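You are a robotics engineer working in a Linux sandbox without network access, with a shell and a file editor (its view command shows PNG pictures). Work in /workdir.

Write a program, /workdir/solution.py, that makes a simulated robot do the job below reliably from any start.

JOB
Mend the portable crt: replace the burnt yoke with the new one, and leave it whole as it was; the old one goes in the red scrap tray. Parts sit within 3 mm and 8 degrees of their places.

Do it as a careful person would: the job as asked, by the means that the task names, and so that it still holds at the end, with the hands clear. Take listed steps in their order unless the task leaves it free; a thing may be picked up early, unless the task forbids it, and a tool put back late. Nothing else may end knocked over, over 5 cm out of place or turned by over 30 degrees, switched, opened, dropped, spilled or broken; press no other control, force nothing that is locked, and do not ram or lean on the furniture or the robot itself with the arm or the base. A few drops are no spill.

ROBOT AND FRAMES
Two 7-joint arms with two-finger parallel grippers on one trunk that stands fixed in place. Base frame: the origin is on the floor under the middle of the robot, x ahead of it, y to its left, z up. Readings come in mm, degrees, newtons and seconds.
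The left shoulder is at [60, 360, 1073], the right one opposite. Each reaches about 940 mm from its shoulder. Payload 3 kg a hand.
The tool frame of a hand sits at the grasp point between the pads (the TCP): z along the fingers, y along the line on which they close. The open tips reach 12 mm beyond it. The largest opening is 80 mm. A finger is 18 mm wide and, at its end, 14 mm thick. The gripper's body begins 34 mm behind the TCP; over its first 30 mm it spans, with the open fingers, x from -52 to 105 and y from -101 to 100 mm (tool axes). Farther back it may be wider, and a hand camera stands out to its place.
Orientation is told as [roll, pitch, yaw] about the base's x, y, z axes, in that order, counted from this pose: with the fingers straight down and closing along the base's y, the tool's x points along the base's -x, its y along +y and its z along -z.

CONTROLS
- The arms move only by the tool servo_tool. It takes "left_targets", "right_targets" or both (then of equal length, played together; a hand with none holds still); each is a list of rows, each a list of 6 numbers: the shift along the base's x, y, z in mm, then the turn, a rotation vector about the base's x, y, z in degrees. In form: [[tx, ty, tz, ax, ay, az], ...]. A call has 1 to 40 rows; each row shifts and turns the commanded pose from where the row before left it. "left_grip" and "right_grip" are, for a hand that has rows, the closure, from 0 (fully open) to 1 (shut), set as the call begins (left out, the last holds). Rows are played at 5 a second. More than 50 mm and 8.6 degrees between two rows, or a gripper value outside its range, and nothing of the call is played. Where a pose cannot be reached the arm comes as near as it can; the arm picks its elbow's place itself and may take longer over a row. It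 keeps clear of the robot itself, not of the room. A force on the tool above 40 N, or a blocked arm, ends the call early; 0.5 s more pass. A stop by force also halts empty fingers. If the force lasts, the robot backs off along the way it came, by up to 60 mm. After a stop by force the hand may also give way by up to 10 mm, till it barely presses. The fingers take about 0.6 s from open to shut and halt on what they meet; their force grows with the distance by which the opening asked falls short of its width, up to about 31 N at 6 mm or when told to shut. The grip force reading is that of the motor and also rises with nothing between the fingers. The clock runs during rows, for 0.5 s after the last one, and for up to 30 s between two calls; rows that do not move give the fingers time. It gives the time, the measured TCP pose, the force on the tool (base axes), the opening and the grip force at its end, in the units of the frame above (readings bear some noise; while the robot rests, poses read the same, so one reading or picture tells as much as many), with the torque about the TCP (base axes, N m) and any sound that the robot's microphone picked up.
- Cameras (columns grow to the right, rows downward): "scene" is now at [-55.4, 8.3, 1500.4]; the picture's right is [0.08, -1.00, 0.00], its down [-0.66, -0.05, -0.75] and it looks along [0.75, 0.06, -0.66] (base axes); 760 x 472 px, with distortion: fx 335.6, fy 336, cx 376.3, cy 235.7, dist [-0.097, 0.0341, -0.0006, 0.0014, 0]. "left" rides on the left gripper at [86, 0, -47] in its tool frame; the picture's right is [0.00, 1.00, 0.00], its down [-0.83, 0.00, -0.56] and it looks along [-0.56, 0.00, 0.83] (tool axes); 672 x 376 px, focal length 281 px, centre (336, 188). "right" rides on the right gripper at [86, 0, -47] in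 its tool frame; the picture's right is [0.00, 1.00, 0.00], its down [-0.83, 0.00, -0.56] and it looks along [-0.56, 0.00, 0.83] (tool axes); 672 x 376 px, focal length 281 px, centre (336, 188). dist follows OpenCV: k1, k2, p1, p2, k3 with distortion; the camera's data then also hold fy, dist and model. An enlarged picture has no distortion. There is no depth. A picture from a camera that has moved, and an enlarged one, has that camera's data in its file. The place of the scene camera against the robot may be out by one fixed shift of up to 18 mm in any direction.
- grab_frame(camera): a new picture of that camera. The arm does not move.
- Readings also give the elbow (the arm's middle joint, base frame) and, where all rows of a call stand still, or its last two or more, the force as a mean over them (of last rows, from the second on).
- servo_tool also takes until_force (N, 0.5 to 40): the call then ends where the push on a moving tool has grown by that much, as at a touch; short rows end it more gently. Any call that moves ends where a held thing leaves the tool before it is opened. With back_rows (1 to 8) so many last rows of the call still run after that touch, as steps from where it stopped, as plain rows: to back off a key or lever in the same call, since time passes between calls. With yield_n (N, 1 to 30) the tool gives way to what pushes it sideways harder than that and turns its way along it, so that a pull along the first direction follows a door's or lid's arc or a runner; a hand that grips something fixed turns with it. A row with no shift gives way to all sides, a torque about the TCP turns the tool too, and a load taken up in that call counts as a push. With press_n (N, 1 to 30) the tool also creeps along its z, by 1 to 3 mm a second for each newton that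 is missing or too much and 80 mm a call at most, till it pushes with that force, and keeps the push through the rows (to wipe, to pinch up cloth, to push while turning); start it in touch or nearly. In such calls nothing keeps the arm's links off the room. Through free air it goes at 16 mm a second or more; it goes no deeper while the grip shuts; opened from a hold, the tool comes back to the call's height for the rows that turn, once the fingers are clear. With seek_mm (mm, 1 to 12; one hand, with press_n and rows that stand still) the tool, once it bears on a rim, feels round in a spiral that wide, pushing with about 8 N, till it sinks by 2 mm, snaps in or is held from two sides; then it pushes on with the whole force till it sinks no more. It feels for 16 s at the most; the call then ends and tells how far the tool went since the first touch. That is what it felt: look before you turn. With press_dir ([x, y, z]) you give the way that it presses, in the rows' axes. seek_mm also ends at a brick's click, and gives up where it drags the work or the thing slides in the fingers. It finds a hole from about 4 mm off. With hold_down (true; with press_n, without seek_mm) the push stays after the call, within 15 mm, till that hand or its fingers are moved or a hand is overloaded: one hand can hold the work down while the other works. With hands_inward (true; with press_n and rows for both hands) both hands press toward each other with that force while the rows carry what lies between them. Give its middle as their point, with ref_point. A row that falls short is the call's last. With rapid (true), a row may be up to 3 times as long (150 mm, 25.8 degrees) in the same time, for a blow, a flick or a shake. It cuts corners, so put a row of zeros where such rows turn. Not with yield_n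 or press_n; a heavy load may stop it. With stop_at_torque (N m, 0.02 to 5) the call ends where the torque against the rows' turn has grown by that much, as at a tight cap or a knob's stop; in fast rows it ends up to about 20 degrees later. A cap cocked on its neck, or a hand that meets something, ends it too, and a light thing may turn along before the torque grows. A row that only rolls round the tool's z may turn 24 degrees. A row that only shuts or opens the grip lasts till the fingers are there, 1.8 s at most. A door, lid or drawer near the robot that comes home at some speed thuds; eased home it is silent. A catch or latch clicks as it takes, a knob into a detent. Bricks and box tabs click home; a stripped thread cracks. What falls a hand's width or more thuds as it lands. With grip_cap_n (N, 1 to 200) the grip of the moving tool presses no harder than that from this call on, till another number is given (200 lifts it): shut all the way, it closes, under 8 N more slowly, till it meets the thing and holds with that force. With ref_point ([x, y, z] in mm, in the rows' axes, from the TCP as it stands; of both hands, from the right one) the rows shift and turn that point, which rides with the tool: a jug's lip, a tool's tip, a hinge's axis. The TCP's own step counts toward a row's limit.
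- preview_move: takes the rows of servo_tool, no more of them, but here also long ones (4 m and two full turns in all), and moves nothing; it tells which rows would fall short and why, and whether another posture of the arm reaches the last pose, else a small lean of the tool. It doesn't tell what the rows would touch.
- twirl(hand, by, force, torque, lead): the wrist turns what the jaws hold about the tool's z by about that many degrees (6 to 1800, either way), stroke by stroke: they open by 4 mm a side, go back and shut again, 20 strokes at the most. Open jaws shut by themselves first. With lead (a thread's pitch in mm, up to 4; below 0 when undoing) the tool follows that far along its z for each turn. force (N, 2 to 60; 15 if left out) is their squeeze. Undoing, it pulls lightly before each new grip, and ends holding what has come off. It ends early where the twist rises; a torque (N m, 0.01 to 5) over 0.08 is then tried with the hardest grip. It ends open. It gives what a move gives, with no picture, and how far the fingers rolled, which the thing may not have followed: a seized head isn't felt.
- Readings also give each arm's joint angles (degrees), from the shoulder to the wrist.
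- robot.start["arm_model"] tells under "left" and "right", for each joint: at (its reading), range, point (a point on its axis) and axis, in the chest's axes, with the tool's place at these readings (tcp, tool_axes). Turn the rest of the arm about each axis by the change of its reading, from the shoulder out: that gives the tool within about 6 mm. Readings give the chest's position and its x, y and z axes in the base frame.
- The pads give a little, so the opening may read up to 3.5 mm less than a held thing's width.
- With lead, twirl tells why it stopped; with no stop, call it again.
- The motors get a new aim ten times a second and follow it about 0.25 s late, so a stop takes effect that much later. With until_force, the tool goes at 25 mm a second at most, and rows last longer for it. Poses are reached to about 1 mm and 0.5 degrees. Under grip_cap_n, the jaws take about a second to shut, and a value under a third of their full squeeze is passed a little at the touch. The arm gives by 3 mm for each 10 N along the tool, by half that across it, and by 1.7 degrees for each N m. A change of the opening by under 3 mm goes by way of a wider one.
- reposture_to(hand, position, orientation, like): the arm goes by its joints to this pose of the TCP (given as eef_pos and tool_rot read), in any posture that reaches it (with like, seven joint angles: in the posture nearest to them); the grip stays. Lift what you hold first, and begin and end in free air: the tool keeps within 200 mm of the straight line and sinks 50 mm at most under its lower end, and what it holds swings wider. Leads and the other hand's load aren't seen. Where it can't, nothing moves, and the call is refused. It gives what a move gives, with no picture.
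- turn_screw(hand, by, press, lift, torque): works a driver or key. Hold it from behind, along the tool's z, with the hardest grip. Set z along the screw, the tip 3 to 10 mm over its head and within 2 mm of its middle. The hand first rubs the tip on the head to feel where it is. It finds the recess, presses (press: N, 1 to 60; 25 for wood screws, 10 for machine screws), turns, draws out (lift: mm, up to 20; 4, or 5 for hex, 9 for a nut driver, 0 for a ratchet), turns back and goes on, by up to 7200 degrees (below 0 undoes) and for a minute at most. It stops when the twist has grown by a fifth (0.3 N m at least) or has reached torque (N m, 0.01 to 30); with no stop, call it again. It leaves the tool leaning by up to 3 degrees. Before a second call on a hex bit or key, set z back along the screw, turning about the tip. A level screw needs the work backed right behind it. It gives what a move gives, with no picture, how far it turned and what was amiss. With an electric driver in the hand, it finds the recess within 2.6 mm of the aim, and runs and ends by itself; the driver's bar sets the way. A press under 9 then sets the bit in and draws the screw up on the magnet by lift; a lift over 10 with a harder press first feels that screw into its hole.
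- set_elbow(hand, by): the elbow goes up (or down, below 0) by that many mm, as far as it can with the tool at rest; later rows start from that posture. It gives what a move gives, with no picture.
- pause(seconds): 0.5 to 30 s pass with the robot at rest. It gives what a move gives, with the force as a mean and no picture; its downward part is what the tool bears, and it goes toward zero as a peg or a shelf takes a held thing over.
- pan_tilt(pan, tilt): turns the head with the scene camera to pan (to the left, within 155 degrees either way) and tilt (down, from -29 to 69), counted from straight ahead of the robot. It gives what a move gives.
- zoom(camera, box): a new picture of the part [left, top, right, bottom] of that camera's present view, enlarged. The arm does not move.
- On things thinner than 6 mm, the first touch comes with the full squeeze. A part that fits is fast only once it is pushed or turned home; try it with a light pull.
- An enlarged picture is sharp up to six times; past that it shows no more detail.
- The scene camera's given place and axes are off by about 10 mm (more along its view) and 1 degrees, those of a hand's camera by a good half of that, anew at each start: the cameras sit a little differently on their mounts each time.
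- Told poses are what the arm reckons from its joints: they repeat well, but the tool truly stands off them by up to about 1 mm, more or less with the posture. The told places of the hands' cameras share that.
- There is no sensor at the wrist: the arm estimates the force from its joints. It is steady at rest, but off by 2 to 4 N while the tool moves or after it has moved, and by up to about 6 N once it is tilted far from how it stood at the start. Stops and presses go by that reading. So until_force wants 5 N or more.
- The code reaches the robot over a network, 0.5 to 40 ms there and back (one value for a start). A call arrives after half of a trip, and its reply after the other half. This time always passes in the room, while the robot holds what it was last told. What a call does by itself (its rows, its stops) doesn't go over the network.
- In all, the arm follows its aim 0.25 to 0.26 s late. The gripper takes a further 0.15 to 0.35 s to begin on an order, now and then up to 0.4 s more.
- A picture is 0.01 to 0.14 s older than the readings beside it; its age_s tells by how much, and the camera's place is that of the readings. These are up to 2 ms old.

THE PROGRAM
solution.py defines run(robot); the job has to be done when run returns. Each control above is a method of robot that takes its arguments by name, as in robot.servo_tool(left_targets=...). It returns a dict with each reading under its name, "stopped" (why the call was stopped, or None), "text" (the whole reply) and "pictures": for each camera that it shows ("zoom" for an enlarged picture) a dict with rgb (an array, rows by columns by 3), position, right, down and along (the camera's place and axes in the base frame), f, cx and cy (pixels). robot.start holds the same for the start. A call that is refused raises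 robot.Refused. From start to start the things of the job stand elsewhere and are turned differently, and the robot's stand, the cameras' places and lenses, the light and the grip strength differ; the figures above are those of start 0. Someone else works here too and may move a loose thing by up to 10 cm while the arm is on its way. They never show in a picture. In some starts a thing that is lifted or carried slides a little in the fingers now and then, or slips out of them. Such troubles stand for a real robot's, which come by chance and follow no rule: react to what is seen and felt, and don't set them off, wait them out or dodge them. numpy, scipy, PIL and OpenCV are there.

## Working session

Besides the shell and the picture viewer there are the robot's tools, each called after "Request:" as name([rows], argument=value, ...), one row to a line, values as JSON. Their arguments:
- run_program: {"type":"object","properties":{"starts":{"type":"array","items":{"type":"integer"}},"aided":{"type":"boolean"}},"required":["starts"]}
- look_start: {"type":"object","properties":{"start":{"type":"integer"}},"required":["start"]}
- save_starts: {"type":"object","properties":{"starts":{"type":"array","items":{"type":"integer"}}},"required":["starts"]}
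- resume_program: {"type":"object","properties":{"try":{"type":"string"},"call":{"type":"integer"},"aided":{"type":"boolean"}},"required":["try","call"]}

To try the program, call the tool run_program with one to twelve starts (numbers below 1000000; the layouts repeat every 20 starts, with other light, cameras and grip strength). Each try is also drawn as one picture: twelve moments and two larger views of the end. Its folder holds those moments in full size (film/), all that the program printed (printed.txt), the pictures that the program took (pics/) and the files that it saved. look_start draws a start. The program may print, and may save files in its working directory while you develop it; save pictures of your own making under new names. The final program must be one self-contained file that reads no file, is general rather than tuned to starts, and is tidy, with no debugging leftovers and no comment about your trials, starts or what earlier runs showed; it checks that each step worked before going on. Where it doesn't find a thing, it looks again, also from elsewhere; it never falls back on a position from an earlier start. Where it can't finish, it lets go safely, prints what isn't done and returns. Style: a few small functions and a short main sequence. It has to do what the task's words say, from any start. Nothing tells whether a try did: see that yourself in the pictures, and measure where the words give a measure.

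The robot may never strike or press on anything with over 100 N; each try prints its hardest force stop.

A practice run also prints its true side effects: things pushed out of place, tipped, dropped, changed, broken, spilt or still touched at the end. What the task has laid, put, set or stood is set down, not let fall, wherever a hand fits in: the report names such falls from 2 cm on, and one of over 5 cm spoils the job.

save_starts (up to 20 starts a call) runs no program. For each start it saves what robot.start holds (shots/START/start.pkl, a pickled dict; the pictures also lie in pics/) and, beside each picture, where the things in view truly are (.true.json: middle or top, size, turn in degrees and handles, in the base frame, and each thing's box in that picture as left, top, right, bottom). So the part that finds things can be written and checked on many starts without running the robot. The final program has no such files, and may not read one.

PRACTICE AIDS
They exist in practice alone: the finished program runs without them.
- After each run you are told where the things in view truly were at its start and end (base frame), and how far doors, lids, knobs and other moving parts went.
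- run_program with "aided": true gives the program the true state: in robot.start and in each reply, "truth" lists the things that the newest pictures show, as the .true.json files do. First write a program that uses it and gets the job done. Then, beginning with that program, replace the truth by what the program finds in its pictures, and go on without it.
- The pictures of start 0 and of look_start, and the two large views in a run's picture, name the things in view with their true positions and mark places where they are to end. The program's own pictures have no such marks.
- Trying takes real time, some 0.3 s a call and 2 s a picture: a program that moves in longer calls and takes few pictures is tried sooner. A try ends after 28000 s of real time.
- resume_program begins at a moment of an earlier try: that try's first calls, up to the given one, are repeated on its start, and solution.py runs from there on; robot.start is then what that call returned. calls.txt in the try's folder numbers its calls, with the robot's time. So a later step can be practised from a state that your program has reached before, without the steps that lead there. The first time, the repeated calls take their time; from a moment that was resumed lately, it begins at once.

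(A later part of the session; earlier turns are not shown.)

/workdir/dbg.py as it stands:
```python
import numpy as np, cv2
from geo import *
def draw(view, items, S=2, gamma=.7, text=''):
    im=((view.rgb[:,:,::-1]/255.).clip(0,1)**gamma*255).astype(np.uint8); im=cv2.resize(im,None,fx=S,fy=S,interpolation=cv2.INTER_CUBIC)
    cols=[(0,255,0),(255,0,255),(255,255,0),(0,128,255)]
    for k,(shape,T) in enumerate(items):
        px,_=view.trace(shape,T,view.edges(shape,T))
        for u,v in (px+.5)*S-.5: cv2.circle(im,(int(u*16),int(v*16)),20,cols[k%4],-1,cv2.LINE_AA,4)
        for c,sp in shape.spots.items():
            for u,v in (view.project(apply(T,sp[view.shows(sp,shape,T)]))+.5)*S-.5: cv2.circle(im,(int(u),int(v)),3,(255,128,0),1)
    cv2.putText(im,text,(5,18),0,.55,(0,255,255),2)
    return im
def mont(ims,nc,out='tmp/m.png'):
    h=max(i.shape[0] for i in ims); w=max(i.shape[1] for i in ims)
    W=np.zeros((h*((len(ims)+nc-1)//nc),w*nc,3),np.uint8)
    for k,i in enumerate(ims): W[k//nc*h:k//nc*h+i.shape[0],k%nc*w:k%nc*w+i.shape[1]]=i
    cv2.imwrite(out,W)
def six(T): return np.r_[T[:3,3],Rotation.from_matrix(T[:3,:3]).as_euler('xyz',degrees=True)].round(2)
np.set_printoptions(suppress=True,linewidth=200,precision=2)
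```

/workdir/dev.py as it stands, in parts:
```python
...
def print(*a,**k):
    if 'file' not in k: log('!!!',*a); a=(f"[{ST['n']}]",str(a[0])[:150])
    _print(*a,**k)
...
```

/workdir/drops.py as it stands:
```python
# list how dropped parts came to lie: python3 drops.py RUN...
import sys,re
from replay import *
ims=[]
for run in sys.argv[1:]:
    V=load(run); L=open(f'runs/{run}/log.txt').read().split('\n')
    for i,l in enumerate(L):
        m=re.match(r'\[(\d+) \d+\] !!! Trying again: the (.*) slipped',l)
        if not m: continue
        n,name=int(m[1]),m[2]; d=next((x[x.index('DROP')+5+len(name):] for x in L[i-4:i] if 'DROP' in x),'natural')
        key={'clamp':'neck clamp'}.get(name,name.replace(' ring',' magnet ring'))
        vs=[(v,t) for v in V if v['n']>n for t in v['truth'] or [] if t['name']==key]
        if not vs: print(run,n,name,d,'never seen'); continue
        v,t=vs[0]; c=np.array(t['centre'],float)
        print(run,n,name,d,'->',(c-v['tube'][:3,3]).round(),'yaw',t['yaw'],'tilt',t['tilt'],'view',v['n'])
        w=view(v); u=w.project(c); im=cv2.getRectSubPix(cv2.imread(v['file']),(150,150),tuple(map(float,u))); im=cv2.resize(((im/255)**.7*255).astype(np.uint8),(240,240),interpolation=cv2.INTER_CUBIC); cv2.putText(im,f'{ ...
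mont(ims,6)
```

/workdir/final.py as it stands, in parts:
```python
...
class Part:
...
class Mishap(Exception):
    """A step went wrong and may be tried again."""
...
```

View /workdir/tmp/m.png

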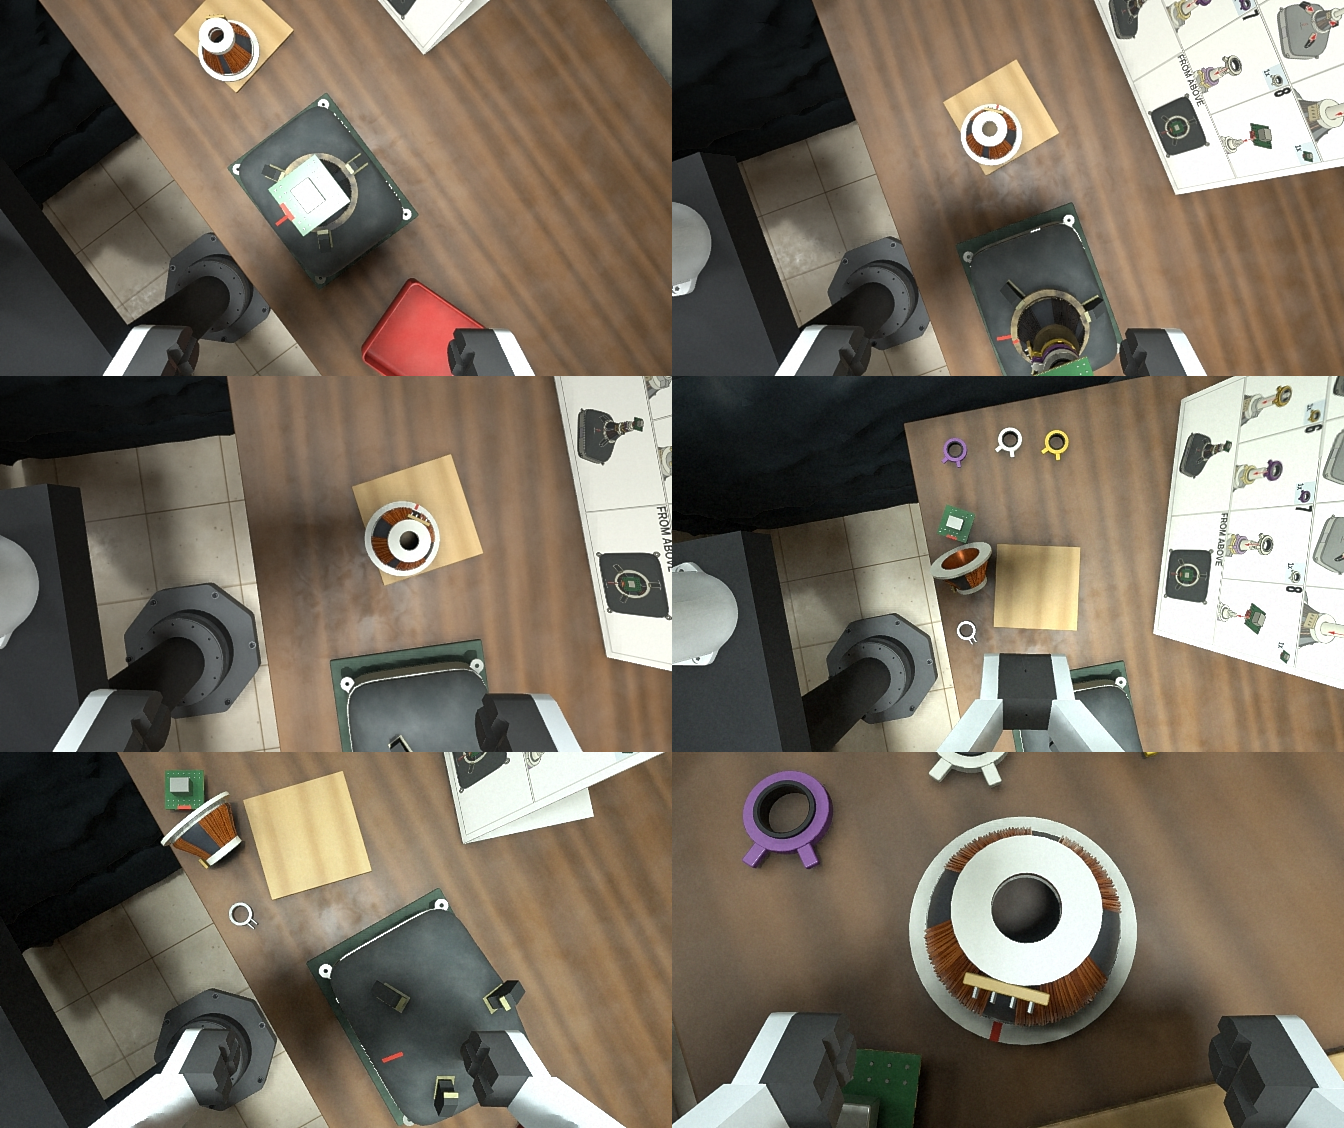

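```bash
cd /workdir; grep -H "slipped" runs/01[4-689]_*/printed.txt | cut -c1-120; ls runs | awk -F_ '{print $1}' | uniq -c | tail -7; for r in runs/01[568]_*; do grep -B3 "!!! Trying again: the .* slipped" $r/log.txt | grep -v "!!!" | cut -c1-150 | sed "s#^#${r:5}#"; done; cat replay.py | head -40; cat views.py
```

```text
runs/015_start14/printed.txt:[528] Trying again: the socket board slipped out of the fingers.
runs/015_start5/printed.txt:[262] Trying again: the new yoke slipped out of the fingers.
runs/016_start10/printed.txt:[470] Trying again: the white ring slipped out of the fingers.
runs/016_start4/printed.txt:[288] Trying again: the new yoke slipped out of the fingers.
runs/016_start4/printed.txt:[434] Trying again: the yellow ring slipped out of the fingers.
runs/016_start7/printed.txt:[87] Trying again: the white ring slipped out of the fingers.
runs/018_start15/printed.txt:[77] Trying again: the white ring slipped out of the fingers.
runs/018_start15/printed.txt:[413] Trying again: the yellow ring slipped out of the fingers.
runs/018_start16/printed.txt:[502] Trying again: the socket board slipped out of the fingers.
runs/018_start24/printed.txt:[50] Trying again: the socket board slipped out of the fingers.
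runs/018_start26/printed.txt:[463] Trying again: the white ring slipped out of the fingers.
runs/019_start109/printed.txt:Trying again: the purple ring slipped out of the fingers.
runs/019_start111/printed.txt:Trying again: the new yoke slipped out of the fingers.
      1 013
      2 014
      6 015
     12 016
      8 017
     12 018
     12 019
015_start14[525 1127]    bring/lift l 7 [ 621.2   31.  1031.7] [   0   48 -164] e [ 0.4 -0.1  0.9] g 25.6 F [-2.7 -0.6  0.2] q [ 17  12  19 118 -73  41 -75]
015_start14[526 1128]    bring/lift l 2 [ 621.1   31.  1032.4] [   0   48 -164] e [ 0.3 -0.1 -0.4] g 25.6 F [-2.6  0.6  0.3] q [ 17  12  19 117 -73  41 -75]
015_start14[528 1134]    set_down/travel l 20 [670.5 479.4 808.3] [  1  48 -98] e [-0.1  0.2 -0.5] g 0.0 F [-2.2  0.4 -0.3] q [ -2  37   0 110 -72  50 -43] stopp
015_start5[260 584]    bring/lift l 7 [667.5 284.3 815. ] [  -1   42 -104] e [ 0.   0.7 -0.6] g 53.4 F [-1.3 -0.4 -2.3] q [  8  38   9 106 -60  58 -45]
015_start5[261 584]    bring/lift l 2 [667.6 283.4 817.2] [  -1   42 -104] e [ 0.1 -0.2 -0.4] g 53.4 F [-1.1 -0.7 -2.4] q [  8  38   9 107 -60  58 -45]
015_start5[262 586]    mount/travel l 19 [649.9 247.  859.7] [   0   43 -112] e [ 147.3  295.5 -190.6] g 0.0 F [-1.1  1.2 -2.4] q [ 10  30  11 113 -63  57 -47] 
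016_start10[468 1041]    bring/lift l 7 [665.5 549.7 764.3] [  0  48 -85] e [-0.1 -0.2  0.2] g 41.0 F [-1.8  0.2 -2.8] q [ -3  46  -6 102 -63  52 -42]
016_start10[469 1042]    bring/lift l 2 [665.2 549.8 766.3] [  0  48 -85] e [-0.4 -0.1  0.2] g 41.0 F [-1.9 -0.5 -3.5] q [ -3  46  -6 102 -63  52 -42]
016_start10[470 1045]    mount/travel l 24 [606.3 317.4 878.8] [   0   48 -126] e [  81.7  318.2 -126. ] g 0.0 F [-3.5  0.  -0.1] q [ 12  18   1 131 -82  44 -43]
016_start4[286 673]    bring/lift l 7 [688.9 452.3 809.5] [   0   48 -116] e [ 0.3 -0.2 -0.3] g 53.8 F [ 1.9 -0.6 -3.6] q [  0  36  -2 112 -85  41 -44]
016_start4[287 674]    bring/lift l 2 [688.9 452.8 812.1] [   0   48 -116] e [0.3 0.3 0.3] g 53.8 F [ 1.3 -0.5 -3.1] q [  0  36  -2 112 -84  41 -45]
016_start4[288 677]    mount/travel l 26 [631.  311.5 899.1] [   0   49 -135] e [ 127.2  313.1 -150.9] g 0.0 F [1.9 0.3 2. ] q [  7  16   4 130 -90  39 -47] sto
016_start4--
016_start4[432 1005]    bring/lift l 7 [664.4 555.8 764. ] [   0   48 -103] e [-0.2 -0.1 -0.4] g 40.9 F [ 1.4  1.2 -0.7] q [ -5  43  -7 108 -81  39 -41]
016_start4[433 1006]    bring/lift l 2 [664.6 556.  766.7] [   0   48 -103] e [0.  0.1 0.3] g 40.9 F [ 0.8  0.1 -1.5] q [ -5  43  -7 108 -81  39 -42]
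016_start4[434 1010]    mount/travel l 24 [551.3 109.  969.7] [   0   48 -165] e [ 26.4 109.4 -35.4] g 0.0 F [0.4 1.5 2.7] q [ 19   4  12 137 -86  33 -60] heard
016_start7[84 224]    bring/lift l 7 [637.9  50.1 966.7] [   0   48 -166] e [0.1 1.  0. ] g 39.7 F [-0.9 -0.5  1.9] q [ 17  19  16 117 -83  38 -67]
016_start7[85 226]    bring/lift l 9 [ 637.8   48.8 1005.4] [   0   48 -166] e [ 0.  -0.3 -0.3] g 39.7 F [-1.7  1.3  2.4] q [ 16  15  17 117 -77  38 -73]
016_start7[87 232]    set_down/travel l 24 [619.  599.7 791.8] [   0   48 -102] e [-0.7  0.3  0.1] g 0.0 F [-1.7  0.5  1.1] q [ -9  36  -8 116 -87  37 -40] stop
018_start15[74 193]    bring/lift l 7 [586.9 -49.3 966.2] [   0   48 -180] e [ 0.2 -0.1 -0.7] g 40.9 F [0.5 2.  0.6] q [ 22  21  19 116 -88  34 -68]
018_start15[75 196]    bring/lift l 9 [ 586.8  -48.7 1005.5] [   0   48 -180] e [ 0.1  0.5 -0.1] g 40.9 F [0.4 1.6 0.6] q [ 21  16  20 116 -81  34 -74]
018_start15[77 202]    set_down/travel l 27 [469.6 479.6 791.3] [   0   48 -109] e [ -3.7 -28.4  -0.3] g 0.0 F [0.4 1.7 0.2] q [  -1   19   -4  147 -101   42  -1
018_start15--
018_start15[411 966]    bring/lift l 7 [673.7 488.5 764.2] [  0  48 -91] e [0.5 0.  0. ] g 40.9 F [-0.6  0.2  1.1] q [  1  46  -4 103 -64  52 -41]
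018_start15[412 967]    bring/lift l 2 [672.7 488.5 766. ] [  0  48 -91] e [-0.5  0.  -0.2] g 40.9 F [-1.  -0.2  0.7] q [  1  45  -4 104 -64  52 -41]
018_start15[413 970]    mount/travel l 25 [613.3 332.1 777.2] [   0   48 -117] e [  88.   382.4 -227.7] g 0.0 F [-0.9  0.   2.8] q [ 12  34   0 122 -83  46 -32] 
018_start16[500 1131]    bring/lift l 7 [574.1 505.2 779.7] [   0   48 -110] e [-0.3 -0.1 -0.2] g 25.5 F [-1.   0.1 -2.1] q [ -5  30  -3 129 -96  40 -29]
018_start16[501 1132]    bring/lift l 2 [574.1 505.2 782. ] [   0   48 -110] e [-0.3 -0.1  0.1] g 25.5 F [-1.3  0.6 -1.6] q [ -5  30  -3 129 -95  40 -29]
018_start16[502 1134]    mount/travel l 26 [561.9 387.2 794. ] [   0   48 -124] e [  43.5  438.3 -227. ] g 0.0 F [-2.5 -1.   0.8] q [   3   25    2  136 -101   4
018_start24[48 133]    grasp/set_gap l 4 [586.2   0.2 996.2] [ -1  48 180] e  g 25.5 F [ 0.4 -2.9  0.6] q [ 19  13  17 122 -85  29 -72]
018_start24[49 135]    bring/lift l 7 [ 587.1    0.2 1003.7] [  0  48 180] e [ 0.9  0.  -0.5] g 25.3 F [ 0.4 -3.6  0.6] q [ 19  12  18 122 -84  29 -74] heard: po
018_start24[50 136]    bring/lift l 5 [ 585.9    0.2 1023.4] [  0  48 180] e [-0.3  0.   0.1] g 0.0 F [ 1.5 -3.1  0.7] q [ 18  10  18 123 -80  29 -78]
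018_start26[461 1064]    grasp/set_gap l 4 [573.1 557.9 757.1] [   0   48 -122] e  g 40.0 F [-1.3 -0.8  2.5] q [ -11   34   -6  126 -120   33  -21]
018_start26[462 1066]    bring/lift l 7 [573.6 558.1 765. ] [   0   48 -122] e [ 0.5  0.2 -0.1] g 40.0 F [-1.1 -0.5  1.6] q [ -11   33   -6  127 -120   32  -22]
018_start26[463 1067]    bring/lift l 2 [572.4 558.  767. ] [   0   48 -122] e [-0.7  0.1 -0.1] g 30.0 F [-0.9 -0.2  1.3] q [ -11   32   -6  127 -120   32  -22]
# offline re-run of the looks of a run: python3 replay.py RUN [tag...]
import sys,time
from views import *
from dbg import *
class R: start=pickle.load(open('shots/13/start.pkl','rb'))
B=Bench(R)
def setup(v):
    b=B; b.hand=getattr(b,v['side']); b.hand.T=v['H']; b.hand.gap=v['gap']; b.hand.part=None
    for p in b.parts: p.T=None
    b.tube=v['tube']
    if b.tube is not None: b.table=v.get('table',b.tube[2,3]); b.set_tube(b.tube)
    for p in b.parts:
        p.T=v['parts'][p.name]
        if p.T is not None and v['gap']<60 and norm(p.T[:2,3]-v['H'][:2,3])<8 and v['H'][2,3]-p.T[2,3]<70: b.hand.part=p; b.hand.grip=inv(p.T)@v['H']
    def vw(*a): b.last=view(v); return b.last
    b.hand.view=vw; b.travel=lambda *a:None
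    return b
def true_pose(v,name,near):
    key={'clamp':'neck clamp'}.get(name,name.replace(' ring',' magnet ring')); key='yoke wedge' if 'wedge' in name else key
    L=[t for t in v['truth'] or [] if t['name']==key]
    if not L: return None
    t=min(L,key=lambda t:norm(t['centre']-near[:3,3]))
    if 'wedge' in name: return pose(*t['centre'],t['yaw'])
    return pose(*t['centre'],t['yaw']-90)@(pose(-4,0,-5) if 'ring' in name else pose(0,-5.5,-5) if 'clamp' in name else pose(z=-27) if 'yoke' in name else pose(z=-14.5))
def looked_at(b,v):
    w=view(v); c=np.array(w.rgb.shape[1::-1])/2
    P=[p for p in b.parts if p.T is not None and (('wedge' in p.name)==('wedge' in v['tag'][-1]))]
    if 'wedge' in v['tag'][-1]: return min(P,key=lambda p:norm(w.project(p.T[:3,3])-c))
    return min(P,key=lambda p:norm(p.T[:3,3]+(0,0,p.hold+70)-v['H'][:3,3]))
if __name__=='__main__':
  ims=[]
  for run in sys.argv[1].split(','):
    for v in load(run):
        tag=v['tag'][-1]
        if v['tube'] is None: continue
        b=setup(v); t=time.time()
        try:
          if tag=='measure_tube' and ('tube' in sys.argv or 'wedge' in sys.argv and 'wedge' in v['tag'][0]):
            b.measure_tube(); tube=b.tube
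            if 'tube' in sys.argv: print(v['n'],v['tag'][0],v['side'],'%.2f'%refine(b.last,TUBE,tube,[.01]*6)[0],six(tube@pose(z=222)),(tube@pose(z=113))[:2,3],'%.1fs'%(time.time()-t))
import pickle,glob,cv2,numpy as np
from bench import *
def load(run):
    V=pickle.load(open(f'runs/{run}/views.pkl','rb'))
    F=sorted([f for f in glob.glob(f'runs/{run}/pics/*.png') if not f.split('/')[-1].startswith('000_')],key=lambda f:int(f.split('/')[-1].split('_')[0]))
    F=F[-len(V):] if len(F)!=len(V) else F
    for v,f in zip(V,F): v['file']=f
    return V
def view(v,blockers=True):
    p=dict(v['pic']); p['rgb']=cv2.imread(v['file'])[:,:,::-1]
    return View(p,v['mount'],[(Shape(fingers(v['gap'])),v['H'])] if blockers else [])
def at(V,n): return next(v for v in V if v['n']==n)
```

```bash
cd /workdir
python3 drops.py $(ls runs | grep ^017) 2>&1 | cut -c1-160
```

```text
017_start14 112 purple ring  [-30.6 160.4] -> [-40. 160.   4.] yaw 39.0 tilt 180 view 117
017_start14 143 yellow ring  [-26.2 133.5] -> [ -5. 179.  18.] yaw 145.0 tilt 44 view 148
017_start15 53 socket board natural -> [ 12. 247.  20.] yaw -6.0 tilt 180 view 58
017_start16 53 socket board  [-5.  83.9] -> [ 16. 300.  24.] yaw 16.0 tilt 26 view 58
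017_start16 111 purple ring  [-31.  160.6] -> [ 80. 281.  11.] yaw 54.0 tilt 0 view 116
017_start16 271 new yoke natural -> [ -6. 344.  33.] yaw 83.0 tilt 0 view 276
017_start16 322 new yoke  [-53.9 102.3] -> [-59. 281.  33.] yaw 68.0 tilt 180 view 327
017_start17 157 clamp  [  8.  152.5] -> [ 30. 180.  10.] yaw 6.0 tilt 18 view 162
017_start17 296 new yoke  [-79.1  30.1] -> [-254.  519. -704.] yaw 44.0 tilt 117 view 301
017_start18 81 white ring  [ -8.  222.8] -> [-10. 185.   5.] yaw -70.0 tilt 0 view 86
017_start18 240 burnt yoke  [ -12.8 -195.3] -> [ -12. -156.   59.] yaw -116.0 tilt 53 view 245
017_start19 135 yellow ring  [-32.   82.7] -> [126. 300.   4.] yaw 14.0 tilt 0 view 140
017_start19 241 burnt yoke  [  4.1 -47.3] -> [  1.   1. 143.] yaw -90.0 tilt 0 view 246
017_start3 54 socket board  [ -6.8 167.7] -> [ 15. 162.  14.] yaw 123.0 tilt 180 view 59
017_start7 132 yellow ring  [-40.4 214.5] -> [-37. 179.   5.] yaw -74.0 tilt 0 view 137
017_start7 163 clamp  [-39.3  93.4] -> [ 70. 155.   9.] yaw -71.0 tilt 10 view 168
017_start7 277 new yoke natural -> [-24. 332.  33.] yaw -156.0 tilt 0 view 282
```

View /workdir/tmp/m.png

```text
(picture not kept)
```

```bash
cd /workdir; mkdir -p v1src; cp head.txt geo.py vis.py parts.py hand.py bench.py job.py v1src/; head -5 geo.py vis.py parts.py hand.py bench.py job.py; cat dbg.py; cat key.sh seg.sh show.py; python3 - <<'E'
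import cv2
im=cv2.imread('runs/019_start107/pics/013_left.png')
for p in [(280,185),(310,165),(335,195),(305,225),(285,212),(300,175),(325,210)]: print(im[p[1],p[0]][::-1])
E
```

```text
==> geo.py <==
from contextlib import suppress
from dataclasses import dataclass
from functools import lru_cache, partial
from itertools import product
from operator import itemgetter

==> vis.py <==
from geo import *  # BUILD

# ---------------------------------------------------------------- seeing

HUES = {"red": (0, 12, 0.45), "green": (130, 50, 0.1), "purple": (290, 45, 0.1),

==> parts.py <==
from vis import *  # BUILD

# ---------------------------------------------------------------- the things
# Each has its origin in the middle of its underside, with x toward its red mark.


==> hand.py <==
from parts import *  # BUILD

# ---------------------------------------------------------------- a hand

STILL = [[0.0] * 6]

==> bench.py <==
from hand import *  # BUILD

# ---------------------------------------------------------------- the bench: what lies where

IN_FRONT = 196  # so much of the table is used between the tube and the robot

==> job.py <==
from bench import *  # BUILD

# ---------------------------------------------------------------- the steps

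TRIES = 7
import numpy as np, cv2
from geo import *
def draw(view, items, S=2, gamma=.7, text=''):
    im=((view.rgb[:,:,::-1]/255.).clip(0,1)**gamma*255).astype(np.uint8); im=cv2.resize(im,None,fx=S,fy=S,interpolation=cv2.INTER_CUBIC)
    cols=[(0,255,0),(255,0,255),(255,255,0),(0,128,255)]
    for k,(shape,T) in enumerate(items):
        px,_=view.trace(shape,T,view.edges(shape,T))
        for u,v in (px+.5)*S-.5: cv2.circle(im,(int(u*16),int(v*16)),20,cols[k%4],-1,cv2.LINE_AA,4)
        for c,sp in shape.spots.items():
            for u,v in (view.project(apply(T,sp[view.shows(sp,shape,T)]))+.5)*S-.5: cv2.circle(im,(int(u),int(v)),3,(255,128,0),1)
    cv2.putText(im,text,(5,18),0,.55,(0,255,255),2)
    return im
def mont(ims,nc,out='tmp/m.png'):
    h=max(i.shape[0] for i in ims); w=max(i.shape[1] for i in ims)
    W=np.zeros((h*((len(ims)+nc-1)//nc),w*nc,3),np.uint8)
    for k,i in enumerate(ims): W[k//nc*h:k//nc*h+i.shape[0],k%nc*w:k%nc*w+i.shape[1]]=i
    cv2.imwrite(out,W)
def six(T): return np.r_[T[:3,3],Rotation.from_matrix(T[:3,:3]).as_euler('xyz',degrees=True)].round(2)
np.set_printoptions(suppress=True,linewidth=200,precision=2)
#!/bin/bash
grep -v -E '^\[[0-9]+ [0-9]+\]    |False score' runs/$1/log.txt | sed -E 's/ +/ /g; s/\[ /[/g; s/truetilt 0//; s/array//g' | grep -v survey | cut -c1-${2:-170}
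#!/bin/bash
awk -F'[][ ]' -v a=$2 -v b=$3 '$2>=a && $2<=b' runs/$1/log.txt | sed -E 's/ +/ /g; s/\[ /[/g; s/truetilt 0//; s/array//g' | cut -c1-${4:-330}
# show.py ncols run:n,n,... run:n...
import sys
from views import *
from dbg import *
ims=[]
for a in sys.argv[2:]:
    run,ns=a.split(':'); V=load(run)
    for n in ns.split(','):
        v=min(V,key=lambda v:abs(v['n']-int(n))); im=cv2.imread(v['file']); im=((im/255)**.75*255).astype(np.uint8); cv2.putText(im,f"{run} {v['n']} {v['tag'][-1]}",(5,18),0,.55,(0,255,255),2); ims.append(im)
mont(ims,int(sys.argv[1]))
[169 204 181]
[242 254 253]
[255 255 255]
[217 252 231]
[239 170 148]
[239 255 251]
[255 255 255]
```

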